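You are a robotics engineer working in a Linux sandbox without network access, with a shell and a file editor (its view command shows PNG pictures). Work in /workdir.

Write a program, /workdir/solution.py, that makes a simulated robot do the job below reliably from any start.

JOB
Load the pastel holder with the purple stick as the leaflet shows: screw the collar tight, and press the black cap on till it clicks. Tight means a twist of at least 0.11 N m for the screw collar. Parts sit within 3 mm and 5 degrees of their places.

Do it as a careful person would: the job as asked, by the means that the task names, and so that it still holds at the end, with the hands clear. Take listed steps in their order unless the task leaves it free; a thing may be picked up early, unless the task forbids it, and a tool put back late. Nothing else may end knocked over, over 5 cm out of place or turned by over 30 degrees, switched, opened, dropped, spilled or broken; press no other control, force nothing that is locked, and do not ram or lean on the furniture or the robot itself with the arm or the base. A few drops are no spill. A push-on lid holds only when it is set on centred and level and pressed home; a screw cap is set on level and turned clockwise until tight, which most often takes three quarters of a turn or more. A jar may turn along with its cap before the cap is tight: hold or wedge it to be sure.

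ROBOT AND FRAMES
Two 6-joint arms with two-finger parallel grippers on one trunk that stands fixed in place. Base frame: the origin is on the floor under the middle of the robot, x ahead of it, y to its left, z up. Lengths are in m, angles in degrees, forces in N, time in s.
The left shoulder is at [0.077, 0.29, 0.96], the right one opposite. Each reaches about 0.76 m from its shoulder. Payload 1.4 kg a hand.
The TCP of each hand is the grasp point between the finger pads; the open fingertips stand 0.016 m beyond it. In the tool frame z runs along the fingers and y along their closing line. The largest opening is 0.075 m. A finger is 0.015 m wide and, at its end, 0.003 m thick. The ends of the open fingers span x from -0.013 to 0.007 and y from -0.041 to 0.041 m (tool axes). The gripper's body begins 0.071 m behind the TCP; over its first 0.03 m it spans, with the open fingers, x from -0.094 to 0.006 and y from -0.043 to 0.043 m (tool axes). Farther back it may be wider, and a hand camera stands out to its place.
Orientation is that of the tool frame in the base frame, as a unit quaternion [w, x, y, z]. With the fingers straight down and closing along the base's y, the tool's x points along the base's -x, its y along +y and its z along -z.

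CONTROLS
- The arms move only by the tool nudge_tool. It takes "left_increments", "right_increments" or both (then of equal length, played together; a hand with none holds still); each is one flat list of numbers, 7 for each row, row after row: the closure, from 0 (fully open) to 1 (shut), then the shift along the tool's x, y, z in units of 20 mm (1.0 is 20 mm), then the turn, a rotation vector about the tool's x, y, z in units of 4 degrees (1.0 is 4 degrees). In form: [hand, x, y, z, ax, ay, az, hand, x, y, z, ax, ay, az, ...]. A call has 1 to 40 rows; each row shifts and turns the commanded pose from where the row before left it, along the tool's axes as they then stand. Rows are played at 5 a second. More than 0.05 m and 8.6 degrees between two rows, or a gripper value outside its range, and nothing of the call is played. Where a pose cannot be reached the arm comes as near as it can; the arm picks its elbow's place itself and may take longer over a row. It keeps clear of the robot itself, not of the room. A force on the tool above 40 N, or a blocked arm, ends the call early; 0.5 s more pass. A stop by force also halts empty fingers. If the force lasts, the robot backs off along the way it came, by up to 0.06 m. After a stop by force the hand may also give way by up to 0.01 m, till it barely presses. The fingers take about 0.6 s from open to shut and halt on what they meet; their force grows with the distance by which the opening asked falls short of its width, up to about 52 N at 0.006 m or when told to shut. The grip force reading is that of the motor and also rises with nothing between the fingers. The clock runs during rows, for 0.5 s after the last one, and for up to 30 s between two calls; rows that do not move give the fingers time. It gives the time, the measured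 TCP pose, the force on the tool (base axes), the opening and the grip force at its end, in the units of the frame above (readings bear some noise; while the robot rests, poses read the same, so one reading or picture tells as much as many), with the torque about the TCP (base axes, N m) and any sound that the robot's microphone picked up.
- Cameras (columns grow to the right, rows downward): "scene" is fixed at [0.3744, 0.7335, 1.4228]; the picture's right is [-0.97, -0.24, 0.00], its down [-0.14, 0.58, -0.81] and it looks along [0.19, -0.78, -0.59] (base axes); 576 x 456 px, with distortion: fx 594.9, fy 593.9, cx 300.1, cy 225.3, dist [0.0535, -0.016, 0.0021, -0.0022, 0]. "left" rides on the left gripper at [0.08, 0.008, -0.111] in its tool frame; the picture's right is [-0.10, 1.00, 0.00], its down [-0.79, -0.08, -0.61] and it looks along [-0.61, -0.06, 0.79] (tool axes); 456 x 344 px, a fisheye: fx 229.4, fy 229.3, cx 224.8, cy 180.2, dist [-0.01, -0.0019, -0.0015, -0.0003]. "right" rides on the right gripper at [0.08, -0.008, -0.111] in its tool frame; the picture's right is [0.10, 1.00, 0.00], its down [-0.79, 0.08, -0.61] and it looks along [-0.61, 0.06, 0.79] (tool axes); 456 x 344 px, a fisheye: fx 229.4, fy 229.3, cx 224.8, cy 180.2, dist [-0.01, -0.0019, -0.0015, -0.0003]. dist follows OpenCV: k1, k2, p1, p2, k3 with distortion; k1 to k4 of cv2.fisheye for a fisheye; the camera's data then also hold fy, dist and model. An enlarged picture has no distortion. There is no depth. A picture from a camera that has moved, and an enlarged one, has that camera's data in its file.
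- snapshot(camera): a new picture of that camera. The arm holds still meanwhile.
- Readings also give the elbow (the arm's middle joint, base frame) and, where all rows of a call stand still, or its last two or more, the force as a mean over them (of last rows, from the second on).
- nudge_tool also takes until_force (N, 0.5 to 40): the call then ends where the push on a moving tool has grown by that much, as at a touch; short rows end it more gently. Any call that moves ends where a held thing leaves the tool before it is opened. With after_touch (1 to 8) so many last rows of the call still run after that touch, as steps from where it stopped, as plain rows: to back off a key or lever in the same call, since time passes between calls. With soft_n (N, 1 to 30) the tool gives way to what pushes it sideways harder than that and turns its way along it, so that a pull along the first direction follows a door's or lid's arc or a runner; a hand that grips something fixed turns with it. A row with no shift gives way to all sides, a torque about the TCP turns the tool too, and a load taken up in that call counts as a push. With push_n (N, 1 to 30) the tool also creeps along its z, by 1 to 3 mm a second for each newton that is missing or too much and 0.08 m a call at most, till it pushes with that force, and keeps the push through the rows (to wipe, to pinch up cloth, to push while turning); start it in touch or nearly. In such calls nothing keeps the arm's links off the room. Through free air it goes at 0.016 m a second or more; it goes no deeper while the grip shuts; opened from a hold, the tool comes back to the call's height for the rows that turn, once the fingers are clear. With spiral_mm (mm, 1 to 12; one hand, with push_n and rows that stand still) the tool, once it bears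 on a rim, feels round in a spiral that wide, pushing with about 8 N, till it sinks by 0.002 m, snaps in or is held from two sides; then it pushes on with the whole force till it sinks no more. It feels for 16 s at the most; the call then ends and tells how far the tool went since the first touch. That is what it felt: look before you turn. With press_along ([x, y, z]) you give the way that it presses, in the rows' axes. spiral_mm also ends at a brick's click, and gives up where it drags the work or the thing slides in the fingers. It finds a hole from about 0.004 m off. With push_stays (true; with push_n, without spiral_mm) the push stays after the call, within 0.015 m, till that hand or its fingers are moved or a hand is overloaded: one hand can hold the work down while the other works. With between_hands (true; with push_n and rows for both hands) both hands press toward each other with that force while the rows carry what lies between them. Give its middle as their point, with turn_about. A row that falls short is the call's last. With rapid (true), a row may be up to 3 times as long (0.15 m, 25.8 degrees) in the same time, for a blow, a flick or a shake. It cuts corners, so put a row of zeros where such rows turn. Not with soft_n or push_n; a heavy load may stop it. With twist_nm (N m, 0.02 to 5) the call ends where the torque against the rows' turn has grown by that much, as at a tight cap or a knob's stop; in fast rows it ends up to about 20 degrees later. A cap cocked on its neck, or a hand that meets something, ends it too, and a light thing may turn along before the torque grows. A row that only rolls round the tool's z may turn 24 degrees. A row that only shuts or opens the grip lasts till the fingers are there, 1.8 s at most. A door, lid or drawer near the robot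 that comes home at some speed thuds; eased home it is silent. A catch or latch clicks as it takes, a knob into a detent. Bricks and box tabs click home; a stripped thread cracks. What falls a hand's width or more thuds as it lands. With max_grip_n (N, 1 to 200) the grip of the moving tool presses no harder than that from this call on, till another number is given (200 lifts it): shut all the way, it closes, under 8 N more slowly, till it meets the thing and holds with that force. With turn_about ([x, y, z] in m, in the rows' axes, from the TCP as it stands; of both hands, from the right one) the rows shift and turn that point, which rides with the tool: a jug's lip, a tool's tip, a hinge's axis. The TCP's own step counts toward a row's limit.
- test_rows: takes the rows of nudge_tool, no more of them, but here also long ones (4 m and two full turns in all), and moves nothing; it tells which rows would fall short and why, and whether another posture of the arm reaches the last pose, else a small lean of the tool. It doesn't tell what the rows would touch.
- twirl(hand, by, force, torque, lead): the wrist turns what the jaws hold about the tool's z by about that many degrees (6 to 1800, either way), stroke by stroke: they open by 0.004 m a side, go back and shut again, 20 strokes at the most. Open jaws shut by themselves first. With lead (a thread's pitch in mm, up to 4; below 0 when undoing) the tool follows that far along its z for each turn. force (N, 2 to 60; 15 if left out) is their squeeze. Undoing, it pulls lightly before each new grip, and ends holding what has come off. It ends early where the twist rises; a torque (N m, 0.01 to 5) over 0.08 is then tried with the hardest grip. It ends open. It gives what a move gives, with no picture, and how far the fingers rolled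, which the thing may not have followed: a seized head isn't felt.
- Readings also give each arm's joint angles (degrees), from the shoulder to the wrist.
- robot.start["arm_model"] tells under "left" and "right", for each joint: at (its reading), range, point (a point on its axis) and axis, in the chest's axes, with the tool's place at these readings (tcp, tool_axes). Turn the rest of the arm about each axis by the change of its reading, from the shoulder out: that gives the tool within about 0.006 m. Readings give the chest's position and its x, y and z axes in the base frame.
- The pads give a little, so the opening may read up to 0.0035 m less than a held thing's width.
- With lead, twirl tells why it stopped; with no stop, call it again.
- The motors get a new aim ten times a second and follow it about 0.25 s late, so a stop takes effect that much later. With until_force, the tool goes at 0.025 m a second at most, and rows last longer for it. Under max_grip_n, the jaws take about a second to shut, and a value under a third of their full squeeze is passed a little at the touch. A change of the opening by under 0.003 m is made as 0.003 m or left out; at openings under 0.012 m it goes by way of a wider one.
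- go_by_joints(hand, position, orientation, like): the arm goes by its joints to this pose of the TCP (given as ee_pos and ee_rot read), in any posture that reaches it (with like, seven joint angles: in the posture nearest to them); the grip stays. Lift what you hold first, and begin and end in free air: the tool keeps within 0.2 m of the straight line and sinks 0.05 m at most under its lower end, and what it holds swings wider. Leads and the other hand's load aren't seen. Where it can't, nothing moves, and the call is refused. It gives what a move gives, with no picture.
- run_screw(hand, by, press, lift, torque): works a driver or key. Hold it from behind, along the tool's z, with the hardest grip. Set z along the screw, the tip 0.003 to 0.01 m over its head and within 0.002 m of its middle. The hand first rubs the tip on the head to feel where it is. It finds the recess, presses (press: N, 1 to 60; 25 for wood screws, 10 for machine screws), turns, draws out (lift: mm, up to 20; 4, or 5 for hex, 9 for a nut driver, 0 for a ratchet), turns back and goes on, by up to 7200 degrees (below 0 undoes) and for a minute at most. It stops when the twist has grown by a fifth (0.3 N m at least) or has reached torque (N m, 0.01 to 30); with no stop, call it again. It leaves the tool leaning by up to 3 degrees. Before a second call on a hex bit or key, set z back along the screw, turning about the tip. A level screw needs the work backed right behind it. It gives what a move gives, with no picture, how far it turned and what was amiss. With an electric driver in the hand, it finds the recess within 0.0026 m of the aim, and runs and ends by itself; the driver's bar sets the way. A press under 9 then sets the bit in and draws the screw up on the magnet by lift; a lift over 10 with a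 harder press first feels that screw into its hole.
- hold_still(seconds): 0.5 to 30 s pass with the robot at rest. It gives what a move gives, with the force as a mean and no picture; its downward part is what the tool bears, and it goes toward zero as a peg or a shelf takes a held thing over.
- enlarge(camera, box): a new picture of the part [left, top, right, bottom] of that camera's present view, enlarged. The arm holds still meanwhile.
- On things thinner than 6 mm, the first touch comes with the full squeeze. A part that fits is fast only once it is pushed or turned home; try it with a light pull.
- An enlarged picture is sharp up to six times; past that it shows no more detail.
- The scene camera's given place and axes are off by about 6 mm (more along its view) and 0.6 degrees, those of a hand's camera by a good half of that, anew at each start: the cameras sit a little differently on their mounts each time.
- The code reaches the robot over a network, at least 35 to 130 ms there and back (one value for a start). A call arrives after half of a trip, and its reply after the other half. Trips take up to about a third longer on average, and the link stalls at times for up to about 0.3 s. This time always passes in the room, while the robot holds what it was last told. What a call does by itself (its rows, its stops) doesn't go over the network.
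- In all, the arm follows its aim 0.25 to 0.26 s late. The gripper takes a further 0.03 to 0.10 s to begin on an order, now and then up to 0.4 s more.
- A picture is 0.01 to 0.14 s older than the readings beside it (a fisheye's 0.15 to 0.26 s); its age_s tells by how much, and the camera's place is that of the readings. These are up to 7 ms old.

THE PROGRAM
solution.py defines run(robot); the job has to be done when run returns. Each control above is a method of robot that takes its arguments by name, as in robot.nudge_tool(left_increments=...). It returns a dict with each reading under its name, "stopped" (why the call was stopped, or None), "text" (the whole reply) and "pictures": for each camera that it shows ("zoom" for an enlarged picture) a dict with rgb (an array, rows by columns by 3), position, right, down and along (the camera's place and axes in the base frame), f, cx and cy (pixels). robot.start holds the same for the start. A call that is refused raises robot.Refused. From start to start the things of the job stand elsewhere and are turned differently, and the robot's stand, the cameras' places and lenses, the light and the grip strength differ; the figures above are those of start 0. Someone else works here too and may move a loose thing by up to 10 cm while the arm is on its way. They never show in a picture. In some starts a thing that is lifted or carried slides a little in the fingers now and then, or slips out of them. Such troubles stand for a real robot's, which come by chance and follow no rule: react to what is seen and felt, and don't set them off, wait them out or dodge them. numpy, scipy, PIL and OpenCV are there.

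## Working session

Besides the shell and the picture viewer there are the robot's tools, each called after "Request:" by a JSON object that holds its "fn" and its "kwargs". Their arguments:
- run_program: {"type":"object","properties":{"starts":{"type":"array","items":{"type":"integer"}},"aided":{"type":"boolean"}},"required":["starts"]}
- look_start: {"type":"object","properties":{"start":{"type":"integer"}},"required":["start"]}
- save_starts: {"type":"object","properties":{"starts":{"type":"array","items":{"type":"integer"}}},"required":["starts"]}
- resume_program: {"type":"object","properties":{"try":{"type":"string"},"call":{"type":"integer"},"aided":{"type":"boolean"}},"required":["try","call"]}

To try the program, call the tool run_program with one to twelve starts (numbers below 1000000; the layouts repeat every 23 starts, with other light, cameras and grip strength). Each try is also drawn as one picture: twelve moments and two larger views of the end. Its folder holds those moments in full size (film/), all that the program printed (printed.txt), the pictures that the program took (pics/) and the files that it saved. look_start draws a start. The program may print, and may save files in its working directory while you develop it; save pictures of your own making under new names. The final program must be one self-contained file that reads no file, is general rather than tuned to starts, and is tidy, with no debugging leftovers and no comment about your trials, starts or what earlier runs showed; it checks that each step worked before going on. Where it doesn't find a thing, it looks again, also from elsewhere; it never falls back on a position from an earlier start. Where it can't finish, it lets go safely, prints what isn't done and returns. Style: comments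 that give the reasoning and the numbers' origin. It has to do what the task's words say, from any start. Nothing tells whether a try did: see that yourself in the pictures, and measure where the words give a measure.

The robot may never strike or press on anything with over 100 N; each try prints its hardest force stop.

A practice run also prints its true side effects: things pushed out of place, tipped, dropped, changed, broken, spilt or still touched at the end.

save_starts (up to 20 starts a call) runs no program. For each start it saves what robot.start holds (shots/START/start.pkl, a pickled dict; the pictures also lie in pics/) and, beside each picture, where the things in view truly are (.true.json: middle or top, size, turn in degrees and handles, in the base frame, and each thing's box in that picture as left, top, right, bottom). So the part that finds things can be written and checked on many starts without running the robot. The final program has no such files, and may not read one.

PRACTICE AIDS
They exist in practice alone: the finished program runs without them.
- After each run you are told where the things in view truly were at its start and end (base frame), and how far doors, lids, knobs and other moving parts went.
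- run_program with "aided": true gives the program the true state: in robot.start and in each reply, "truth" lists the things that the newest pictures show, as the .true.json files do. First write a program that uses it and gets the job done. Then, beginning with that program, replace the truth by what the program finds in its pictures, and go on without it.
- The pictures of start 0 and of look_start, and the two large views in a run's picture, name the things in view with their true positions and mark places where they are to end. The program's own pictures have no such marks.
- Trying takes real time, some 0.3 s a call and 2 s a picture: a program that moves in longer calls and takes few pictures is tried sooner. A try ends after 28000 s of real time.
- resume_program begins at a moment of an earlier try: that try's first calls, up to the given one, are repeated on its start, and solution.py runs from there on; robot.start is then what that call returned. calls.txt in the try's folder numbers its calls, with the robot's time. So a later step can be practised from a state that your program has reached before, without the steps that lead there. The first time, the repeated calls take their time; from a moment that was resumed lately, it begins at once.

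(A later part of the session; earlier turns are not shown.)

```bash
cd /workdir; cat src/g_job.py; cat dev/dbg.py
```

```text
# ---------------------------------------------------------------- the job

# Where each part's close fit begins: its height on the part, the part whose top it meets there,
# and how nearly it is aimed at that: about half of what the gap and the chamfers allow.
FITS = {COLLET: (-0.014, BARREL, 0.7 * MM), STICK: (-0.0275, COLLET, 0.6 * MM),
        COLLAR: (0.0045, STICK, 0.45 * MM), CAP: (-0.018, COLLAR, 0.5 * MM)}
GRIP_FORCE = {COLLET: 20, STICK: 12, COLLAR: 25, CAP: 20}
PITCH_OF_THREAD = 1.5 * MM
TURNING_OPENING = 0.060
TIGHT = 0.20  # N m as read: the 0.11 that is asked, and 0.09 for the wrist's own friction
FINGERTIPS = np.array([0.007, 0.0, 0.016])  # the lowest point of the leaning hand, in the tool frame


class GiveUp(Exception):
    """A step has been tried often enough."""


class Job(Room):
    """The steps of the job."""

    def __init__(self, robot):
        super().__init__(robot)
        self.offered = set()  # the parts that were last taken to the holder
        self.tries = 0

    # ------------------------------------------------------------ planning

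    def plan(self, part, may_insert=True):
        """(cost, arm, grasp on the part, grasp where it goes, None or the part where it is laid down).

        A part goes straight into the holder if one grasp serves at both ends. Else it is first laid
        down on a free spot, turned so that the next grasp will.
        """
        shape, arms = part.shape, list(self.arms.values())
        obstacles, grasps = self.things(shape), GRASPS[shape]
        # To go in, a hold must keep the shut fingers off the holder till the part is 7 mm from its seat.
        seat = self.on_axis(shape, RESTS[shape] + 0.007)
        under = [self.on_axis(s, SEATS[s]) for s in (BARREL, *PARTS[:PARTS.index(shape)])]
        fitting = ((clearance(seat.T @ grasps[:, 0], hand_solids(2 * shape.radius), under) > 1.5 * MM)
                   & (np.abs(grasps[:, 0, 2, 1]) < 0.7))
        puts = np.array([grasp_costs(arm, seat, self.around(shape), fitting, upward=True) + sight_costs(arm, shape)
                         for arm in arms])
        takes = np.array([grasp_costs(arm, part, obstacles, np.ones(len(grasps), bool)) for arm in arms])

        def best(takes, goals):
            total = takes.min(2) + goals.min(2) + HOLD_COSTS[shape]
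            a, k = np.unravel_index(total.argmin(), total.shape)
            return total[a, k], arms[a], grasps[k, takes[a, k].argmin()], grasps[k, goals[a, k].argmin()]

        plans = [(*best(takes, puts + (0 if may_insert else np.inf)), None)]
        if plans[0][0] > 1.8:
            useful = np.isfinite(takes.min(2)) | np.isfinite(puts.min(2))
            for rest in self.resting_places(shape, obstacles):
                lays = np.array([grasp_costs(arm, rest, obstacles, rows) for arm, rows in zip(arms, useful)])
                cost, *plan = best(takes, lays)
                rolls = 0.3 * (rest.axis[2] < 0.5)
                plans.append((cost + 1.0 + rolls + 2 * min(best(lays, puts)[0], 3), *plan, rest))
        return min(plans, key=lambda plan: plan[0])

    def resting_places(self, shape, obstacles):
        """The part upright and lying in each direction, on the free spot that is easiest for each arm."""
        spots = apply(self.rig.board, [(x, y, 0) for x in (-0.08, -0.06, -0.03, 0.0) for y in np.arange(-0.18, 0.19, 0.02)])
        room = np.min([o.gap(spots + 0.01 * UP) for o in obstacles[1:]], 0)
        for arm in self.arms.values():
            reach = np.linalg.norm((spots - arm.base)[:, :2], axis=1)
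            spot = spots[np.argmin(np.abs(reach - 0.36) + 8 * np.maximum(0.06 - room, 0))]
            for axis in (UP, *(level(heading) for heading in np.radians(np.arange(0, 360, 45)))):
                yield resting(shape, spot, axis, BOARD_Z)

    # ------------------------------------------------------------ taking and laying down

    def take(self, arm, part, grasp):
        shape = part.shape
        T = part.T @ grasp
        self.park(self.other(arm))
        arm.closure = 1 - (span(shape, grasp) + SPARE) / OPEN
        self.travel(arm, shifted(T, 0.045 * way_out(T)))
        self.orient(arm.hand)
        for distance in (0.03, 0.008):  # a second look, for it may be moved while the hand is on its way
            found = self.confirm(arm, part)
            if found is None or norm(found.at - part.at) > 0.012 or angle(found.axis, part.axis) > 12 * DEG:
                del self.loose[shape]
                raise Trouble(f'the {shape.name} is no longer where it was')
            T = shifted(turned(T, swing(part.axis, found.axis), part.at), found.at - part.at)
            part = self.loose[shape] = found
            arm.move(shifted(T, distance * way_out(T)), step=0.008)
        arm.aim(PAD * UP, apply(T, PAD * UP), 1.0 * MM)
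        arm.sink(PAD * UP, apply(T, PAD * UP)[2])
        del self.loose[shape]
        arm.grip(0, GRIP_FORCE[shape], rows=6)
        held = part.moved(inverse(arm.tool()))
        # The pads have centred it and set it square to the closing line.
        square = np.array([1, 0, 1]) if abs(held.axis[1]) < 0.7 else np.array([0, 1, 0])
        self.held[arm] = standing(shape, held.at * [1, 0, 1], held.axis * square)
        self.check_hold(arm)
        arm.move(shifted(arm.tool(), 0.04 * UP))

    def holds(self, arm):
        """Whether the fingers still stand as wide as the part; the pads give by up to 3.5 mm."""
        part = self.held.get(arm)
        return part is not None and -4 * MM < arm.opening - span(part.shape, inverse(part.T)) < 1.5 * MM

    def check_hold(self, arm):
        if not self.holds(arm):
            raise Trouble(f'the {self.held[arm].shape.name} is not in the fingers')

    def let_go(self, arm):
        self.held.pop(arm, None)
        width = arm.opening
        if arm.closure == 1 and width > 5 * MM:
            arm.grip(width + 0.008, rows=2)
            arm.grip(width + SPARE, rows=1)
        T = arm.tool()
        arm.move(shifted(T, 0.05 * way_out(T)), step=0.008)

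    def holding_pose(self, arm, near, point, goal, axis):
        """The tool pose, turned like near, that has the held part along the axis and a point of it at the goal."""
        T = turned(near, swing(self.held[arm].moved(near).axis, axis), near[:3, 3])
        return shifted(T, goal - apply(T, point))

    def lay(self, arm, rest, grasp):
        middle = self.held[arm].at
        T = self.holding_pose(arm, rest.T @ grasp, middle, rest.at, rest.axis)
        self.travel(arm, shifted(T, 0.04 * UP))
        self.orient(arm.hand)
        self.check_hold(arm)
        arm.move(shifted(T, 0.008 * UP))
        arm.sink(middle, rest.at[2] - 0.5 * MM)
        self.let_go(arm)
        self.offered.discard(rest.shape)
        self.laid[rest.shape] = rest.at

    def lay_aside(self, arm):
        """Lays the held part down in whichever way is easiest."""
        held = self.held[arm]
        shape, obstacles = held.shape, self.things()
        # The row of grasps that is most like the present hold has the same axis and middle in the tool frame.
        in_hand = np.linalg.inv(GRASPS[shape][:, 0])
        row = np.argmin(np.linalg.norm(in_hand[:, :3, 2] - held.axis, axis=1)
                        + 10 * np.linalg.norm(in_hand[:, :3, 3] - held.at, axis=1))
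        costs = [(grasp_costs(arm, rest, obstacles, np.arange(len(in_hand)) == row)[row], rest)
                 for rest in self.resting_places(shape, obstacles)]
        spins, rest = min(costs, key=lambda option: option[0].min())
        self.lay(arm, rest, GRASPS[shape][row, spins.argmin()])

    def recover(self):
        """After a mishap: lays down what is still held and takes both hands away."""
        for arm in sorted(self.arms.values(), key=self.holds):
            for step in (self.unload, self.park):
                try:
                    step(arm)
                except Trouble as trouble:
                    print(trouble)

    def unload(self, arm):
        arm.relax()
        if self.holds(arm):
            arm.move(shifted(arm.tool(), 0.04 * UP), step=0.006)
            self.lay_aside(arm)
        elif arm in self.held or arm.tool()[2, 3] < 0.92:
            self.let_go(arm)

    # ------------------------------------------------------------ putting in

    def insert(self, arm, grasp):
        """Sets the held part in or on the holder and lets go."""
        shape = self.held[arm].shape
        near = self.on_axis(shape, SEATS[shape]).T @ grasp
        height, mate, play = FITS[shape]
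        stack = self.stack()
        top = max(stack.values(), key=lambda part: part.end(1)[2])

        def hover(gap):
            return self.holding_pose(arm, near, self.held[arm].end(-1), top.end(1) + gap * UP, UP)

        self.travel(arm, hover(0.028))
        self.orient(arm.hand)
        self.watch(arm, stack[mate].end(1))
        aims = misses = unseen = 0
        for _ in range(20):
            self.check_hold(arm)
            unseen = 0 if self.gauge(arm, stack) else unseen + 1
            if unseen > 1:
                raise Trouble(f'the {shape.name} is not seen as it should be in the fingers')
            held, tool = self.held[arm], arm.tool()
            if held.moved(tool).axis[2] < 0:
                raise Trouble(f'the {shape.name} is upside down')
            tip, mouth = held.at + height * held.axis, stack[mate].end(1)
            above = apply(tool, held.end(-1))[2] - top.end(1)[2]
            if above > 0.02 or angle(held.moved(tool).axis, UP) > (3 if above > 0 else 6) * DEG:
                arm.move(shifted(tool, max(0.008 - above, 0) * UP), hover(0.012), step=0.004)
            elif shape in (COLLAR, CAP) and above > 0:  # these first pass over the stick, with 4 mm of room or more
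                arm.aim(held.end(-1), top.end(1), 1.2 * MM)
                arm.sink(held.end(-1), top.end(1)[2] - 0.003)
                arm.move(self.holding_pose(arm, near, tip, mouth + 0.006 * UP, UP), step=0.003)
            elif aims < 2 and arm.miss(tip, mouth) > (1.2 + 0.4 * aims) * play:
                arm.aim(tip, mouth, play)
                aims += 1
            else:
                if misses > 1:  # the measurement itself may be off: feel round it
                    arm.aim(tip, mouth + 1.5 * play * level(2.2 * misses), 0.35 * MM)
                if arm.sink(tip, mouth[2] - 0.005) < 2 * MM:
                    break
                arm.rise(0.006)
                aims, misses = 0, misses + 1
        else:
            raise Trouble(f'the {shape.name} does not go on')
        # On down, till it is nearly seated or the fingers nearly touch the holder.
        T = self.holding_pose(arm, near, held.at, flat(mouth) + (stack[BARREL].at[2] + RESTS[shape]) * UP, UP)
        for gap in np.arange(1 * MM, arm.tool()[2, 3] - T[2, 3] - 1 * MM, 1 * MM):
            if clearance(shifted(T, gap * UP)[None], hand_solids(arm.opening), stack.values())[0] > 1.5 * MM:
                arm.move(shifted(T, gap * UP), step=0.003)
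                break
        self.let_go(arm)

    def sits(self, shape):
        """Looks whether the part sits in its place. One that sits wrongly is noted, to be taken off again."""
        part, height = self.seat_of(shape)
        if part is not None and height < RESTS[shape] + 2 * MM and part.axis[2] > 0:
            self.seated[shape] = RESTS[shape]
        elif part is not None:
            self.loose[shape] = part
        return shape in self.seated

    def shift(self, shape, may_insert):
        """Takes the part and puts it in the holder or on a better spot."""
        part = self.find(shape)
        cost, arm, grasp, goal_grasp, rest = self.plan(part, may_insert)
        if not np.isfinite(cost):
            del self.loose[shape]
            raise Trouble(f'no hand can take the {shape.name} where it is')
        self.take(arm, part, grasp)
        if rest is None:
            self.offered.add(shape)
            self.insert(arm, goal_grasp)
        else:
            self.lay(arm, rest, goal_grasp)
            self.find(shape)

    def fit(self, shape):
        """Takes the part from wherever it is into the holder."""
        while not (shape in self.offered and shape not in self.loose and self.sits(shape)):
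            self.offered.discard(shape)
            self.count_try()
            self.track_board()
            self.shift(shape, True)

    def make_room(self):
        """Moves those parts to a free spot that the holder would hem in once it has grown."""
        for index, shape in enumerate(PARTS):
            if shape in self.loose and index > 0:
                now = self.loose, self.seated
                self.loose = {s: part for s, part in self.loose.items() if s in PARTS[index:]}
                self.seated = {s: SEATS[s] for s in (BARREL, *PARTS[:index])}
                later = self.plan(self.loose[shape])[0]
                self.loose, self.seated = now
                if not np.isfinite(later) and np.isfinite(self.plan(self.loose[shape], False)[0]):
                    self.shift(shape, False)

    # ------------------------------------------------------------ screwing and pressing

    def collar_pose(self, heading, lean):
        return self.stack()[COLLAR].T @ grasp_pose(HOLD_HEIGHTS[COLLAR][0], lean, heading)

    def sweep(self, leans, most):
        """The arm and lean that can turn the collar farthest, with the first and last heading."""
        headings = np.radians(np.arange(110, -111, -5))
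        options = []
        for arm in self.arms.values():
            for lean in leans:
                poses = np.array([self.collar_pose(heading, lean) for heading in headings])
                costs = pose_costs(arm, poses, TURNING_OPENING, self.around(), way_out(poses))
                for first, last in zip(*np.triu_indices(len(headings), 3)):
                    span = headings[first] - headings[last]
                    if span <= most + DEG:
                        options.append((0.3 * costs[first:last + 1].max() - span, arm, lean, headings[first], headings[last]))
        cost, *best = min(options, key=lambda option: option[0])
        if not np.isfinite(cost):
            raise Trouble('no hand can turn the collar')
        return best

    def screw(self):
        """Runs the collar down, stroke by stroke. The barrel is loose in its socket: a push on the
        collar keeps it from turning along.
        """
        arm, lean, first, last = self.sweep(np.radians([35, 45]), 115 * DEG)
        self.park(self.other(arm))
        arm.closure = 1 - TURNING_OPENING / OPEN
        for heading in (last, first):
            T = self.collar_pose(heading, lean)
            self.travel(arm, shifted(T, 0.05 * way_out(T)))
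            self.orient(arm.hand)
        arc = np.linspace(first, last, 2 + int((first - last) / (5 * DEG)))
        left = self.seated[COLLAR] - SEATS[COLLAR]
        strokes = int(np.ceil(1.08 * left / PITCH_OF_THREAD * 2 * np.pi / (first - last)))
        push = (-9 * UP, PAD * UP)
        for stroke in range(strokes):
            arm.move(*[self.collar_pose(h, lean) for h in (arc[::-1] if stroke else arc[:1])], turn=7 * DEG)
            arm.grip(0, 200, rows=2)
            arm.press(push, 0.25, 1)
            arm.follow(arm.line(*[self.collar_pose(h, lean) for h in arc[1:]], turn=6 * DEG), push)
            arm.press(push, 0.75, 0)
            arm.grip(TURNING_OPENING, rows=1)
            self.seated[COLLAR] -= left / strokes
        self.let_go(arm)

    def tighten(self):
        """Wedges the barrel in its socket with a push down and aside, and turns. Returns the least of two twists."""
        arm, lean, first, last = self.sweep(np.radians([30, 35, 40]), 40 * DEG)
        self.park(self.other(arm))
        arm.closure = 1 - TURNING_OPENING / OPEN
        T = self.collar_pose(first, lean)
        self.travel(arm, shifted(T, 0.04 * way_out(T)))
        twists = []
        for _ in range(2):
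            arm.move(T, step=0.008)
            arm.grip(0, 200, rows=2)
            push = (7 * unit(flat(T[:3, 3] - arm.base)) - 20 * UP, PAD * UP)
            arm.press(push, 0.15, 0.6)
            for _ in range(2):
                arm.press(push, 1, 1)
            wedged = arm.tool()
            middle = apply(wedged, PAD * UP)
            axis = unit(middle - self.stack()[BARREL].end(-1))
            arm.follow(arm.line(*[turned(wedged, rot(axis * a), middle) for a in np.linspace(0, last - first, 12)[1:]]), push)
            twists.append(arm.reading('ft_torque')[2])
            arm.press(push, 0.75, 0)
            arm.grip(TURNING_OPENING, rows=1)
        self.let_go(arm)
        return min(twists)

    def fasten(self):
        """Screws the collar till it is seen to be down and felt to be tight."""
        while True:
            self.count_try()
            self.track_board()
            if self.seated[COLLAR] > SEATS[COLLAR] + 0.1 * MM:
                self.screw()
            twist = self.tighten()
            _, height = self.seat_of(COLLAR)
            if height is None:
                raise Trouble('the collar is not seen on the barrel')
            if twist > TIGHT and height < SEATS[COLLAR] + 0.8 * MM:
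                self.seated[COLLAR] = SEATS[COLLAR]
                return
            self.seated[COLLAR] = np.clip(height, SEATS[COLLAR] + 0.5 * MM, RESTS[COLLAR])

    def press_cap(self):
        """Presses on the cap's middle with the fingertips, harder and harder, till it clicks."""
        while not any('snap' in sound or 'click' in sound for sound in self.rig.sounds):
            self.count_try()
            cap = self.stack()[CAP]
            options = [(arm, shifted(pose(R, cap.end(1)), -R @ FINGERTIPS))
                       for lean in np.radians(np.arange(10, 50, 5)) for arm in self.arms.values()
                       for R in [tool_axes(azimuth(cap.at - arm.base), lean)]]
            # The more upright the hand, the less its soft wrist gives way.
            arm, T = min(options, key=lambda o: pose_costs(o[0], o[1][None], 0.008, self.around(), UP)[0]
                         + 2 * angle(o[1][:3, 2], -UP))
            self.park(self.other(arm))
            arm.closure = 1 - 0.008 / OPEN
            self.travel(arm, shifted(T, 0.03 * UP))
            self.orient(arm.hand)
            arm.move(shifted(T, 0.008 * UP))
            arm.aim(FINGERTIPS, cap.end(1), 1.0 * MM)
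            arm.sink(FINGERTIPS, cap.end(1)[2] - 1 * MM)
            heard = len(self.rig.sounds)
            for force in (6, 10, 14, 18, 22, 26):
                arm.press((-force * UP, FINGERTIPS), 1, 1)
                if len(self.rig.sounds) > heard:
                    break
            arm.relax()
            arm.rise(0.04)

    # ------------------------------------------------------------ the whole

    def count_try(self):
        self.tries += 1
        if self.tries > 12:
            raise GiveUp

    def persist(self, step, *arguments):
        """Does the step, beginning anew after each mishap."""
        self.tries = 0
        while True:
            try:
                return step(*arguments)
            except Trouble as trouble:
                print(trouble)
                self.recover()
                self.count_try()


def run(robot):
    job = Job(robot)
    steps = [('finding the parts', job.find, COLLET),
             ('making room', job.make_room),
             ('putting the collet in', job.fit, COLLET),
             ('putting the purple stick in', job.fit, STICK),
             ('setting the collar on', job.fit, COLLAR),
             ('screwing the collar tight', job.fasten),
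             ('setting the cap on', job.fit, CAP),
             ('pressing the cap home', job.press_cap)]
    try:
        job.locate_board()
    except Trouble as trouble:
        print(f'Nothing is done: {trouble}.')
        return
    try:
        while steps:
            job.persist(*steps[0][1:])
            steps.pop(0)
    except GiveUp:
        print('Not done:', ', '.join(name for name, *_ in steps))
    job.recover()
"""dev harness: concatenates src/*.py, logs calls, checkpoints"""
import glob,pickle,sys,time,os,numpy as np,cv2,copy,types,traceback
def load(src='/workdir/src'):
    m=types.ModuleType('sol'); sys.modules['sol']=m
    code=''.join(open(f).read()+'\n\n' for f in sorted(glob.glob(src+'/*.py')))
    fn='/tmp/sol_cat_%d.py'%os.getuid(); open(fn,'w').write(code)
    exec(compile(code,fn,'exec'),m.__dict__); return m
S=load(); globals().update({k:v for k,v in S.__dict__.items() if not k.startswith('__')})
np.set_printoptions(precision=1,suppress=True,linewidth=220)
SHAPES=['BARREL','COLLET','STICK','COLLAR','CAP','BOARD','BLOCK','RACK','LEAFLET','FINGER_TIP','FINGER_ROOT','LINK']
NAMES={BARREL:'holder barrel',COLLET:'collet',STICK:'purple pastel stick',COLLAR:'screw collar',CAP:'holder cap'}
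class PK(pickle.Pickler):
    def persistent_id(s,o):
        if isinstance(o,(Convex,Turned)):
            for n in SHAPES:
                if o is getattr(S,n): return n
            for i,h in enumerate(S.HAND):
                if o is h: return i
        if isinstance(o,Spy): return 'spy'
class UP_(pickle.Unpickler):
    def persistent_load(s,n): return None if n=='spy' else S.HAND[n] if isinstance(n,int) else getattr(S,n.replace('FOREARM','LINK'))
Thing.berth=0.0
def dump(o,fn):
    with open(fn,'wb') as f: PK(f).dump(o)
def undump(fn): return UP_(open(fn,'rb')).load()
class Spy:
    def __init__(s,robot,n=0):
        s.r=robot; s.start=robot.start; s.Refused=robot.Refused; s.n=n; s.f=open('log.txt','w'); s.truth={}; s.take(robot.start); s.quiet=False; s.k=0; s.t0=time.time()
    def take(s,r):
        for t in r.get('truth') or []: s.truth[t['name']]=t
    def p(s,*a): print(*a,file=s.f); s.f.flush()
    def __getattr__(s,name):
        def f(**kw):
            r=getattr(s.r,name)(**kw); s.n+=1; s.take(r)
            if 't' in r and (not s.quiet or r['stopped']):
                hs=[h for h in('left','right') if h+'_increments' in kw or kw.get('hand')==h] or ['left','right']
                ex={k:v for k,v in r.items() if not k.startswith(('left_','right_','chest','left joints','right joints','stop')) and k not in('text','t','pictures','truth')}
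                for h in hs: s.p('   #%d t%.0f %s%s'%(s.n,r['t'],h[0],'' if name=='nudge_tool' else ' '+name),np.array(r[h+'_ee_pos'])*1e3,'F',np.array(r.get(h+'_mean force',r[h+'_contact_force'])),'M',r[h+'_ft_torque'],'op %.0f/%.0f'%(r[h+'_opening']*1e3,r[h+'_grasp_force']),('STOP '+r['stopped']) if r['stopped'] else '',ex or '')
            return r
        return f
    def show(s,*names):
        s.p('   TRUE',*['%s %s y%d t%d |'%(n.split()[-1],np.array(t['centre'])*1e3,t.get('yaw',0),t.get('tilt',0)) for n,t in s.truth.items() if 'centre' in t and any(k in n for k in names)])
def draw(view,things,scale=1,others=(),color=(0,0,255)):
    im=cv2.resize(np.clip(view.rgb[...,::-1],0,255).astype(np.uint8),None,fx=scale,fy=scale,interpolation=cv2.INTER_CUBIC)
    for t in things:
        P,_=shown_edges(view,t,(*things,*others))
        for u in view.project(P): cv2.circle(im,tuple(int(round(a*4)) for a in (u+.5)*scale-.5),3,color,-1,cv2.LINE_AA,2)
    return im
def wire(view,things,im=None,color=(0,255,255),scale=1):
    if im is None: im=cv2.resize(np.clip(view.rgb[...,::-1],0,255).astype(np.uint8),None,fx=scale,fy=scale,interpolation=cv2.INTER_CUBIC)
    for t in things:
        if not hasattr(t.shape,'corners'): continue
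        C=t.shape.corners; on=np.abs(C@t.shape.planes[:,:3].T+t.shape.planes[:,3])<2e-5
        for i in range(len(C)):
            for j in range(i):
                if (on[i]&on[j]).sum()>=2:
                    u=(view.project(apply(t.T,np.linspace(C[i],C[j],8)))+.5)*scale-.5
                    if np.abs(u).max()<5000: cv2.polylines(im,[np.round(u*4).astype(np.int32)],False,color,1,cv2.LINE_AA,2)
    return im
def gam(im,g=0.55): return (255*(im/255.)**g).astype(np.uint8)
def last(): return sorted(glob.glob('/workdir/runs/*'))[-1]
def true_thing(t,shape):
    ax=np.cos(t['tilt']*DEG)*UP+np.sin(t['tilt']*DEG)*level(t['yaw']*DEG)
    return standing(shape,np.array(t['centre']),ax)
def slim(view):
    v=copy.copy(view); v.rgb=np.clip(np.round(v.rgb),0,255).astype(np.uint8); v.smooth=None; v.__dict__.pop('cache',None); return v
def fat(v):
    v.rgb=v.rgb.astype(np.float32); v.smooth=cv2.GaussianBlur(v.rgb,(0,0),0.7 if v.model else 1.0); return v
def fmt(x):
    if isinstance(x,Thing): return '%s%s%s'%(x.shape.name.split()[-1],x.at*1e3,x.axis*100)
    if isinstance(x,Turned): return x.name
    if isinstance(x,Arm): return x.hand
    if isinstance(x,(float,np.floating)): return '%.4f'%x
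    if isinstance(x,np.ndarray): return ('T%s z%s x%s'%(x[:3,3]*1e3,x[:3,2]*100,x[:3,0]*100)) if x.shape==(4,4) else str(x*1e3) if x.size<8 else 'arr'
    if isinstance(x,(list,tuple)): return '('+', '.join(fmt(y) for y in x)+')'
    if isinstance(x,dict): return fmt(list(x.values()))
    if isinstance(x,View): return 'view'
    return str(x)
def trace(spy,cls,names,after=None):
    for n in names:
        if not hasattr(cls,n): continue
        def mk(n,f):
            def g(self,*a,**k):
                if cls is S.Job: spy.p('>',n,*[fmt(x) for x in a],'#%d'%spy.n)
                t=time.process_time(); r=f(self,*a,**k); spy.p('<' if cls is S.Job else '  <',n,fmt(r),'cpu %.1f'%(time.process_time()-t))
                if after and n in after: after[n](self)
                return r
            g.__name__=n
            return g
        setattr(cls,n,mk(n,getattr(cls,n)))
def hook_fits(spy,save=True):
    f=S.fit_things
    def g(views,things,cov,reach,others=(),**kw):
        big=len(things)>1
        if big and save: spy.k+=1; dump(([slim(v) for v in views],things,cov,reach,others,dict(spy.truth)),'fit%03d.pkl'%spy.k)
        r=f(views,things,cov,reach,others,**kw)
        if big:
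            if save: cv2.imwrite('fit%03d.jpg'%spy.k,np.hstack([cv2.resize(draw(v,things),(560,560)) for v in views]))
            spy.p('  FIT',spy.k,r*100)
            for t in things:
                u=spy.truth.get(NAMES[t.shape]); spy.p('       ',fmt(t),*(['true',np.array(u['centre'])*1e3,u['tilt']] if u else []))
        return r
    S.fit_things=g
def ck(j,name,**extra):
    spy=j.rig.robot; dump((spy.n,j,extra),'ck_%s.pkl'%name); spy.p('CHECKPOINT',name,'call',spy.n)
def unck(robot,fn):
    n,j,extra=undump('/workdir/runs/'+fn); spy=Spy(robot,n) if robot else None; j.rig.robot=spy
    return spy,j
```

```bash
cd /workdir; grep -n -E "^(>|<|PRINT|CHECK|END)|STOP" runs/033_start45/log.txt | sed -n '/fit cap/,$p' | cut -c1-230 | head -90
```

```text
594:> fit cap #356
595:> track_board #356
598:< track_board None cpu 0.0
599:> plan cap[588.3 -83.3 761.7][-90.5  42.6   0.1] True #357
600:< plan (2.0221, right, T[ 9.6 -5.5  6.6] z[-80.   46.2 -38.3] x[-33.1  19.1  92.4], T[  1.9 -10.9   6.6] z[-16.   91.  -38.3] x[-6.6 37.7 92.4], None) cpu 9.7
601:> take right cap[588.3 -83.3 761.7][-90.5  42.6   0.1] T[ 9.6 -5.5  6.6] z[-80.   46.2 -38.3] x[-33.1  19.1  92.4] #357
608:> track_board #363
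611:< track_board None cpu 0.0
614:> confirm right cap[588.3 -83.3 761.7][-90.5  42.6   0.1] #366
616:< confirm cap[588.9 -79.7 762.6][-91.1  41.3   0. ] cpu 0.1
617:PRINT the right arm cannot reach [ 0.6 -0.1  0.8]
618:> recover #367
621:PRINT the right arm cannot reach [ 0.6 -0.1  0.8]
624:< recover None cpu 0.1
625:> fit cap #371
626:> track_board #371
629:< track_board None cpu 0.0
630:> plan cap[588.9 -79.7 762.6][-91.1  41.3   0. ] True #372
631:< plan (1.9907, right, T[ 8.5 -7.1  6.6] z[-70.8  59.4 -38.3] x[-29.3  24.6  92.4], T[  1.9 -10.9   6.6] z[-16.   91.  -38.3] x[-6.6 37.7 92.4], None) cpu 9.6
632:> take right cap[588.9 -79.7 762.6][-91.1  41.3   0. ] T[ 8.5 -7.1  6.6] z[-70.8  59.4 -38.3] x[-29.3  24.6  92.4] #372
636:> confirm right cap[588.9 -79.7 762.6][-91.1  41.3   0. ] #375
638:< confirm cap[590.  -79.8 762.2][-90.7  42.1   0.1] cpu 0.1
640:> confirm right cap[590.  -79.8 762.2][-90.7  42.1   0.1] #377
642:< confirm cap[590.1 -80.  762. ][-90.8  41.8   0.1] cpu 0.1
657:< take None cpu 0.3
658:> insert right T[  1.9 -10.9   6.6] z[-16.   91.  -38.3] x[-6.6 37.7 92.4] #389
666:> gauge right (barrel[522.   39.5 800.5][  0.   0. 100.], collet[522.   39.5 851. ][  0.   0. 100.], stick[522.   39.5 867.5][  0.   0. 100.], collar[522.   39.5 860.5][  0.   0. 100.]) #396
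674:< gauge True cpu 0.3
676:> gauge right (barrel[522.   42.5 800.3][ -0.5   0.3 100. ], collet[522.1  42.8 850.9][  0.1   0.6 100. ], stick[522.2  43.  867.7][  2.9   1.2 100. ], collar[522.1  42.8 860.2][  0.    0.6 100. ]) #399
684:< gauge True cpu 0.3
693:> gauge right (barrel[522.2  43.7 800.9][ -0.7  -0.2 100. ], collet[522.2  43.9 851.4][ -0.1   0.2 100. ], stick[522.1  44.  868.1][  0.5   0.4 100. ], collar[522.3  43.9 860.9][ -0.1   0.1 100. ]) #406
701:< gauge True cpu 0.3
710:> gauge right (barrel[521.4  43.2 801.4][ -0.3   0.1 100. ], collet[521.5  43.3 852. ][ -0.    0.3 100. ], stick[521.4  43.5 868.6][  0.6   0.5 100. ], collar[521.5  43.3 861.5][  0.1   0.2 100. ]) #412
718:< gauge True cpu 0.3
744:> gauge right (barrel[523.9  42.9 800.7][ -0.4   0.2 100. ], collet[524.   43.2 851.4][  0.1   0.6 100. ], stick[523.9  43.4 868. ][  0.8   0.4 100. ], collar[524.   43.3 860.9][  0.2   0.6 100. ]) #430
752:< gauge True cpu 0.3
759:> gauge right (barrel[523.7  41.8 800.5][  0.2   0.7 100. ], collet[523.9  42.2 851.2][  0.3   0.8 100. ], stick[523.9  42.5 867.8][  1.1   0.9 100. ], collar[523.9  42.2 860.8][  0.2   0.7 100. ]) #437
767:< gauge True cpu 0.3
791:> gauge right (barrel[524.9  42.7 800.6][  0.    0.3 100. ], collet[524.9  43.  851.3][  0.    0.6 100. ], stick[524.8  43.3 867.9][  0.8   0.7 100. ], collar[524.9  43.  860.9][ -0.2   0.6 100. ]) #453
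799:< gauge True cpu 0.3
815:> gauge right (barrel[528.4  43.9 800.8][ -1.8  -0.5 100. ], collet[527.9  43.9 851.6][ -1.  -0. 100.], stick[527.9  44.  868.3][  1.6  -1.1 100. ], collar[527.7  43.9 861.2][ -1.4  -0.1 100. ]) #465
847:< gauge True cpu 1.2
858:> gauge right (barrel[538.5  46.1 798.1][-3.3 -0.  99.9], collet[537.2  47.2 849. ][ -2.1   1.8 100. ], stick[536.9  47.9 865.7][-0.   7.  99.8], collar[537.   47.2 858.7][ -2.4   1.9 100. ]) #474
866:< gauge True cpu 0.3
886:> gauge right (barrel[533.1  45.8 798.5][ -3.1  -0.1 100. ], collet[532.3  46.1 849.5][ -1.4   0.4 100. ], stick[532.2  46.5 866.4][ 3.9  1.8 99.9], collar[532.1  45.9 859.1][ -1.4  -0.2 100. ]) #489
894:< gauge True cpu 0.3
909:> gauge right (barrel[525.9  45.1 799.5][ -0.6  -0.2 100. ], collet[526.   45.1 850.4][  0.2   0.  100. ], stick[526.2  45.3 867.3][ 5.8 -0.8 99.8], collar[526.   45.  859.9][ -0.   -0.3 100. ]) #499
917:< gauge True cpu 0.3
919:> gauge right (barrel[527.5  42.8 799.4][ -1.1  -0.2 100. ], collet[527.2  43.1 850.3][ -0.6   0.4 100. ], stick[527.   43.4 867. ][  0.4   0.1 100. ], collar[527.3  43.  860. ][ -0.6  -0.  100. ]) #502
927:< gauge True cpu 0.3
946:PRINT the right arm was stopped: row 25 (row 25: the arm can't take that pose from this posture; short by 0.003 m and 0.0 degrees)
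947:> recover #516
952:PRINT the right arm cannot reach [0.5 0.  0.9]
955:< recover None cpu 0.2
956:> fit cap #522
957:> sits cap #522
958:> seat_of cap #522
983:< seat_of (None, None) cpu 1.3
985:< sits False cpu 1.3
987:> track_board #530
990:< track_board None cpu 0.0
991:> search 0.3600 #531
1019:> inspect (cap) [ 318. -233.  760.] #558
1027:< inspect None cpu 1.3
1029:> inspect (cap) [327. 367. 760.] #566
1039:< inspect None cpu 1.3
1041:> inspect (cap) [501. 373. 760.] #576
1049:< inspect None cpu 1.4
1051:> inspect (cap) [ 498. -293.  760.] #584
1063:< inspect None cpu 1.5
1065:> inspect (cap) [ 525. -296.  760.] #596
1073:< inspect None cpu 1.7
1075:> inspect (cap) [498.  82. 760.] #604
1085:< inspect None cpu 1.6
1087:> inspect (cap) [372. 106. 760.] #614
1095:< inspect None cpu 1.4
1097:> inspect (cap) [369. -47. 760.] #622
1107:< inspect None cpu 1.6
1109:< search None cpu 15.8
1111:> search 0.4500 #632
1139:> inspect (cap) [ 315. -365.  760.] #659
1147:< inspect None cpu 1.3
1149:> inspect (cap) [ 315. -236.  760.] #667
1158:< inspect None cpu 1.5
1160:> inspect (cap) [498.  82. 760.] #676
1170:< inspect None cpu 1.4
1172:> inspect (cap) [372. 103. 760.] #686
1180:< inspect None cpu 1.3
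1182:> inspect (cap) [327. 373. 760.] #694
1191:< inspect None cpu 1.2
```

```bash
cd /workdir; sed -n '601,624p;657,676p;700,745p;790,815p;940,957p' runs/033_start45/log.txt | cut -c1-200; ls runs/033_start45/*.jpg | tail -40 | tr '\n' ' '
```

```text
> take right cap[588.3 -83.3 761.7][-90.5  42.6   0.1] T[ 9.6 -5.5  6.6] z[-80.   46.2 -38.3] x[-33.1  19.1  92.4] #357
   #358 t666 l [ 201.7  381.2 1010.8] F [ 0.  -0.6  0.9] M [-0.04, 0.02, 0.02] op 60/0  
   #359 t667 l go_by_joints [ 201.7  381.2 1010.8] F [-0.1  0.   0.6] M [-0.02, 0.04, -0.04] op 60/0  
   #360 t674 r [580.9 -70.3 827.2] F [-1.9 -0.1  0.5] M [0.03, -0.03, 0.0] op 47/0  
   #361 t675 r go_by_joints [575.  -73.4 819.3] F [-1.5 -1.2  0.1] M [0.02, -0.02, -0.02] op 47/0  
   #362 t676 r [572.5 -73.7 817.2] F [0.1 0.  0. ] M [-0.02, 0.03, 0.01] op 47/0  
  CAL right wood_step 18 56 chi 11.8 [-0.6 -0.8  5.4] [ 0.2 -0.7 -0.1]
> track_board #363
  CAL scene wood_step 68 73 chi 0.0 [-0.6  0.3  0. ] [ 0.  0. -0.]
  < board_shift T[ 0.4 -0.4  0. ] z[  0.   0. 100.] x[100.   0.   0.] cpu 0.0
< track_board None cpu 0.0
  CAL right wood_step 19 56 chi 4.1 [-0.4 -0.4  3.2] [ 0.1 -0.4 -0. ]
  CAL right wood_step 52 55 chi 1.2 [0.7 1.1 8.2] [ 0.8 -0.8  0.6]
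> confirm right cap[588.3 -83.3 761.7][-90.5  42.6   0.1] #366
  REFIT 28 cap[588.9 -79.7 762.6][-91.1  41.3   0. ] (18.5474, 0.4437)
< confirm cap[588.9 -79.7 762.6][-91.1  41.3   0. ] cpu 0.1
PRINT the right arm cannot reach [ 0.6 -0.1  0.8]
> recover #367
   #368 t678 l [ 201.6  381.1 1010.6] F [-0.1 -0.1  0.1] M [0.04, -0.01, 0.02] op 60/0  
   #369 t679 r [562.5 -76.7 795.1] F [ 1.7  0.3 -1.8] M [-0.04, 0.04, 0.01] op 47/0  
PRINT the right arm cannot reach [ 0.6 -0.1  0.8]
   #370 t686 r [ 217.1 -370.1 1006.5] F [-0.9  0.3  0. ] M [-0.01, 0.04, 0.02] op 47/0  
   #371 t687 r go_by_joints [ 216.8 -370.6 1006.6] F [-0.8  0.3 -0.2] M [-0.01, 0.06, -0.01] op 47/0  
< recover None cpu 0.1
< take None cpu 0.3
> insert right T[  1.9 -10.9   6.6] z[-16.   91.  -38.3] x[-6.6 37.7 92.4] #389
   #390 t730 r [533.5  31.4 942. ] F [ 0.5 -0.4  0.4] M [0.01, -0.01, -0.05] op 26/19  
   #391 t731 r go_by_joints [534.8  31.  941.9] F [-4.5 -0.4 -1. ] M [-0.07, -0.02, -0.02] op 26/20  
   #392 t732 r [534.3  31.3 941.9] F [-2.1  0.1 -0.4] M [-0.03, 0.02, 0.0] op 26/20  
  CAL right wood_step 86 86 chi 13.7 [ 5.4  2.5 -1.2] [-1.1  1.4 -0.9]
   #394 t738 l [405.6  31.4 985.7] F [ 0.3 -0.4 -0.3] M [0.02, 0.07, -0.03] op 75/0  
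   #395 t739 l go_by_joints [405.6  31.3 985.7] F [-0.9  1.  -0.4] M [0.0, 0.04, -0.01] op 75/0  
  CAL left wood_step 85 88 chi 5.1 [ 0.5  0.8 -0.1] [ 0.1 -0.   0.1]
> gauge right (barrel[522.   39.5 800.5][  0.   0. 100.], collet[522.   39.5 851. ][  0.   0. 100.], stick[522.   39.5 867.5][  0.   0. 100.], collar[522.   39.5 860.5][  0.   0. 100.]) #396
  FIT 31 [80.1 75.6  0.  65.2 74.1]
        cap[524.2  40.9 937.3][  2.7  -0.3 100. ] true [519.  49. 937.] 2
        barrel[522.   42.5 800.3][ -0.5   0.3 100. ] true [517.  51. 800.] 0
        collet[522.1  42.8 850.9][  0.1   0.6 100. ] true [517.  51. 851.] 0
        stick[522.2  43.  867.7][  2.9   1.2 100. ] true [518.  51. 867.] 0
        collar[522.1  42.8 860.2][  0.    0.6 100. ] true [517.  51. 861.] 0
  vote 1.4
< gauge True cpu 0.3
   #399 t742 r [532.8  32.9 931. ] F [ 0.9 -0.5 -0.5] M [0.0, 0.0, 0.01] op 26/20  
> gauge right (barrel[522.   42.5 800.3][ -0.5   0.3 100. ], collet[522.1  42.8 850.9][  0.1   0.6 100. ], stick[522.2  43.  867.7][  2.9   1.2 100. ], collar[522.1  42.8 860.2][  0.    0.6 100. ]) #3
  vote 1.3
< gauge True cpu 0.3
  < miss 0.0017 cpu 0.0
  < miss 0.0017 cpu 0.0
   #409 t755 r [533.7  34.2 907.4] F [ 0.6  0.3 -0.1] M [0.04, -0.04, 0.02] op 26/19  
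   #410 t756 r [534.4  34.  907.9] F [-1.4 -0.2 -0.1] M [0.02, -0.01, -0.02] op 26/20  
  < miss 0.0021 cpu 0.0
   #411 t758 r [533.8  34.3 912.4] F [-3.7 -0.2 -0.2] M [0.01, -0.02, 0.02] op 26/20  
   #412 t760 r [533.8  34.6 912.5] F [-3.7 -0.4 -0.2] M [0.03, -0.06, 0.0] op 26/20  
  < miss 0.0005 cpu 0.0
> gauge right (barrel[521.4  43.2 801.4][ -0.3   0.1 100. ], collet[521.5  43.3 852. ][ -0.    0.3 100. ], stick[521.4  43.5 868.6][  0.6   0.5 100. ], collar[521.5  43.3 861.5][  0.1   0.2 100. ]) #4
  FIT 34 [76.3 74.2  0.  72.9 74.1]
        cap[523.7  43.6 908.2][ 2.5 -5.6 99.8] true [517.  51. 907.] 4
        barrel[523.9  42.9 800.7][ -0.4   0.2 100. ] true [517.  51. 800.] 0
        collet[524.   43.2 851.4][  0.1   0.6 100. ] true [517.  51. 851.] 0
        stick[523.9  43.4 868. ][  0.8   0.4 100. ] true [518.  51. 867.] 0
        collar[524.   43.3 860.9][  0.2   0.6 100. ] true [517.  51. 861.] 0
  vote 1.6
< gauge True cpu 0.3
  < miss 0.0026 cpu 0.0
  < miss 0.0026 cpu 0.0
   #415 t762 r [534.1  34.  907.3] F [-1.9 -0.4  0.1] M [0.05, 0.04, 0.01] op 26/20  
   #416 t763 r [534.1  33.8 907.3] F [-1.6 -0.4  0.6] M [0.01, 0.02, -0.04] op 26/19  
  < miss 0.0013 cpu 0.0
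   #417 t765 r [536.8  34.4 917.3] F [3.9 0.7 1.9] M [-0.01, -0.06, -0.01] op 26/20  
   #418 t766 r [536.9  34.3 918.1] F [0.1 0.4 0.6] M [-0.06, 0.0, 0.01] op 26/19  
  < miss 0.0007 cpu 0.0
   #419 t768 r [534.4  33.8 914.5] F [ 3.1  0.  -0.1] M [0.03, 0.0, 0.0] op 26/20  
   #420 t770 r [533.9  34.2 914.6] F [3.4 0.3 0.2] M [-0.04, -0.01, 0.0] op 26/20  
  < miss 0.0025 cpu 0.0
   #421 t772 r [536.   33.2 910.6] F [ 1.2  0.3 -0.2] M [0.03, -0.02, -0.02] op 26/20  
   #422 t773 r [536.   33.2 910.7] F [ 1.1  0.3 -0.2] M [0.03, -0.03, 0.0] op 26/20  
  < miss 0.0014 cpu 0.0
   #423 t775 r [534.7  33.8 913.7] F [ 0.3 -0.4 -0.6] M [0.07, -0.02, 0.03] op 26/19  
   #424 t776 r [534.2  33.9 913.6] F [-0.2 -0.3 -0.3] M [0.0, 0.0, 0.01] op 26/19  
  < miss 0.0020 cpu 0.0
   #425 t778 r [536.1  34.3 913.9] F [ 2.2  0.4 -0.2] M [0.04, 0.02, 0.03] op 26/18  
   #426 t780 r [536.3  34.4 914. ] F [ 1.7 -0.1 -0.2] M [-0.03, 0.02, 0.01] op 26/19  
  < miss 0.0009 cpu 0.0
   #427 t782 r [534.7  33.5 910.7] F [ 3.   0.5 -0. ] M [-0.04, 0.0, -0.01] op 26/19  
   #428 t783 r [534.5  33.3 910.6] F [2.9 0.1 0.1] M [-0.03, -0.01, 0.0] op 26/19  
  < miss 0.0011 cpu 0.0
   #429 t785 r [535.4  33.9 912.9] F [-2.4 -0.2 -0.8] M [0.03, 0.0, 0.02] op 26/18  
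   #430 t786 r [535.1  33.5 912.8] F [-1.2  0.2  0.3] M [0.04, -0.01, 0.0] op 26/19  
> gauge right (barrel[523.9  42.9 800.7][ -0.4   0.2 100. ], collet[524.   43.2 851.4][  0.1   0.6 100. ], stick[523.9  43.4 868. ][  0.8   0.4 100. ], collar[524.   43.3 860.9][  0.2   0.6 100. ]) #4
  FIT 35 [76.1 74.1  0.  80.3 74.6]
  < miss 0.0005 cpu 0.0
> gauge right (barrel[524.9  42.7 800.6][  0.    0.3 100. ], collet[524.9  43.  851.3][  0.    0.6 100. ], stick[524.8  43.3 867.9][  0.8   0.7 100. ], collar[524.9  43.  860.9][ -0.2   0.6 100. ]) #4
  FIT 37 [79.1 77.2  0.  63.9 75.5]
        cap[527.4  42.7 928.2][-1.5 -4.8 99.9] true [515.  49. 927.] 3
        barrel[528.4  43.9 800.8][ -1.8  -0.5 100. ] true [517.  51. 801.] 1
        collet[527.9  43.9 851.6][ -1.  -0. 100.] true [516.  50. 851.] 1
        stick[527.9  44.  868.3][  1.6  -1.1 100. ] true [515.  50. 868.] 2
        collar[527.7  43.9 861.2][ -1.4  -0.1 100. ] true [516.  50. 861.] 1
  vote 1.5
< gauge True cpu 0.3
  < miss 0.0020 cpu 0.0
   #456 t822 r [539.9  33.6 939.2] F [ 1.6  0.7 -0.1] M [-0.02, 0.0, 0.01] op 26/18  
   #457 t823 r [541.   34.1 938.5] F [ 1.8  0.8 -0.3] M [-0.03, 0.01, -0.01] op 26/18  
  < miss 0.0029 cpu 0.0
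   #458 t825 r [539.9  33.9 931.3] F [1.2 0.8 0.2] M [0.0, -0.03, -0.04] op 26/19  
   #459 t827 r [540.7  34.8 931.3] F [ 0.4  0.6 -0.3] M [0.02, -0.02, -0.01] op 26/19  
  < miss 0.0031 cpu 0.0
   #460 t829 r [536.9  32.1 921.4] F [ 1.9  0.5 -0.7] M [0.0, 0.01, 0.03] op 26/18  
   #461 t830 r [537.3  32.2 921. ] F [ 2.   0.9 -0.1] M [-0.01, -0.02, -0.02] op 26/19  
  < miss 0.0015 cpu 0.0
   #462 t832 r [539.2  34.1 925.7] F [-2.4 -1.2  2.8] M [-0.03, -0.04, 0.0] op 26/18  
   #463 t834 r [535.2  32.7 911.1] F [1.9 1.3 1.8] M [0.09, -0.03, -0.03] op 26/18  
   #464 t835 r [535.1  33.8 922.2] F [-1.4 -0.5  0.9] M [0.03, -0.02, 0.01] op 26/19  
  < sink -0.0024 cpu 0.0
   #465 t837 r [538.3  32.4 921.5] F [-6.4 -1.7  0.8] M [0.1, -0.04, 0.02] op 26/18  
> gauge right (barrel[528.4  43.9 800.8][ -1.8  -0.5 100. ], collet[527.9  43.9 851.6][ -1.  -0. 100.], stick[527.9  44.  868.3][  1.6  -1.1 100. ], collar[527.7  43.9 861.2][ -1.4  -0.1 100. ]) #465
  < miss 0.0091 cpu 0.0
   #513 t913 r [533.1  30.6 990.7] F [ 2.5  0.7 -0.5] M [0.02, -0.01, -0.01] op 26/18  
   #514 t914 r [533.   31.  990.3] F [ 1.8  1.1 -0.2] M [0.01, -0.02, -0.03] op 26/18  
  < miss 0.0015 cpu 0.0
   #515 t920 r [528.7  27.8 905.7] F [ 3.1  0.8 -1.9] M [0.0, 0.02, 0.0] op 26/18  {'right hand out of reach, approached as far as the arm can': "row 25 (row 25: the arm can't take that pose from this
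   #516 t920 r go_by_joints [528.8  28.3 910.8] F [1.2 0.9 1.8] M [-0.05, 0.02, -0.03] op 26/18  
PRINT the right arm was stopped: row 25 (row 25: the arm can't take that pose from this posture; short by 0.003 m and 0.0 degrees)
> recover #516
   #517 t922 l [407.2  29.7 989.1] F [-0.1  0.3 -0.1] M [0.0, 0.03, -0.02] op 75/0  
   #518 t928 l [ 202.9  381.4 1008.5] F [ 0.3 -0.9 -0.5] M [0.03, -0.02, 0.03] op 75/0  
   #519 t928 l go_by_joints [ 202.8  381.5 1008.5] F [-0.3 -1.3  0.4] M [0.03, 0.05, 0.02] op 75/0  
   #520 t930 r [528.3  28.1 919.1] F [2.5 0.7 0.8] M [-0.03, 0.0, -0.01] op 26/18  
PRINT the right arm cannot reach [0.5 0.  0.9]
   #521 t937 r [ 218.7 -371.5 1009.9] F [-0.3  0.7 -0.9] M [0.05, 0.01, -0.04] op 26/18  
   #522 t938 r go_by_joints [ 218.7 -371.6 1009.9] F [-1.3  0.6 -0.8] M [0.01, -0.01, -0.04] op 26/18  
< recover None cpu 0.2
> fit cap #522
> sits cap #522
runs/033_start45/rec115.jpg runs/033_start45/rec116.jpg runs/033_start45/rec117.jpg runs/033_start45/rec118.jpg runs/033_start45/rec119.jpg runs/033_start45/rec120.jpg runs/033_start45/rec121.jpg runs/033_start45/rec122.jpg runs/033_start45/rec123.jpg runs/033_start45/rec124.jpg runs/033_start45/rec125.jpg runs/033_start45/rec126.jpg runs/033_start45/rec127.jpg runs/033_start45/rec128.jpg runs/033_start45/rec129.jpg runs/033_start45/rec130.jpg runs/033_start45/rec131.jpg runs/033_start45/rec132.jpg runs/033_start45/rec133.jpg runs/033_start45/rec134.jpg runs/033_start45/rec135.jpg runs/033_start45/rec136.jpg runs/033_start45/rec137.jpg runs/033_start45/rec138.jpg runs/033_start45/rec139.jpg runs/033_start45/rec140.jpg runs/033_start45/rec141.jpg runs/033_start45/rec142.jpg runs/033_start45/rec143.jpg runs/033_start45/rec144.jpg runs/033_start45/rec145.jpg runs/033_start45/ref005.jpg runs/033_start45/ref006.jpg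 runs/033_start45/ref012.jpg runs/033_start45/ref013.jpg runs/033_start45/ref019.jpg runs/033_start45/ref020.jpg runs/033_start45/ref028.jpg runs/033_start45/ref029.jpg runs/033_start45/ref030.jpg 
```

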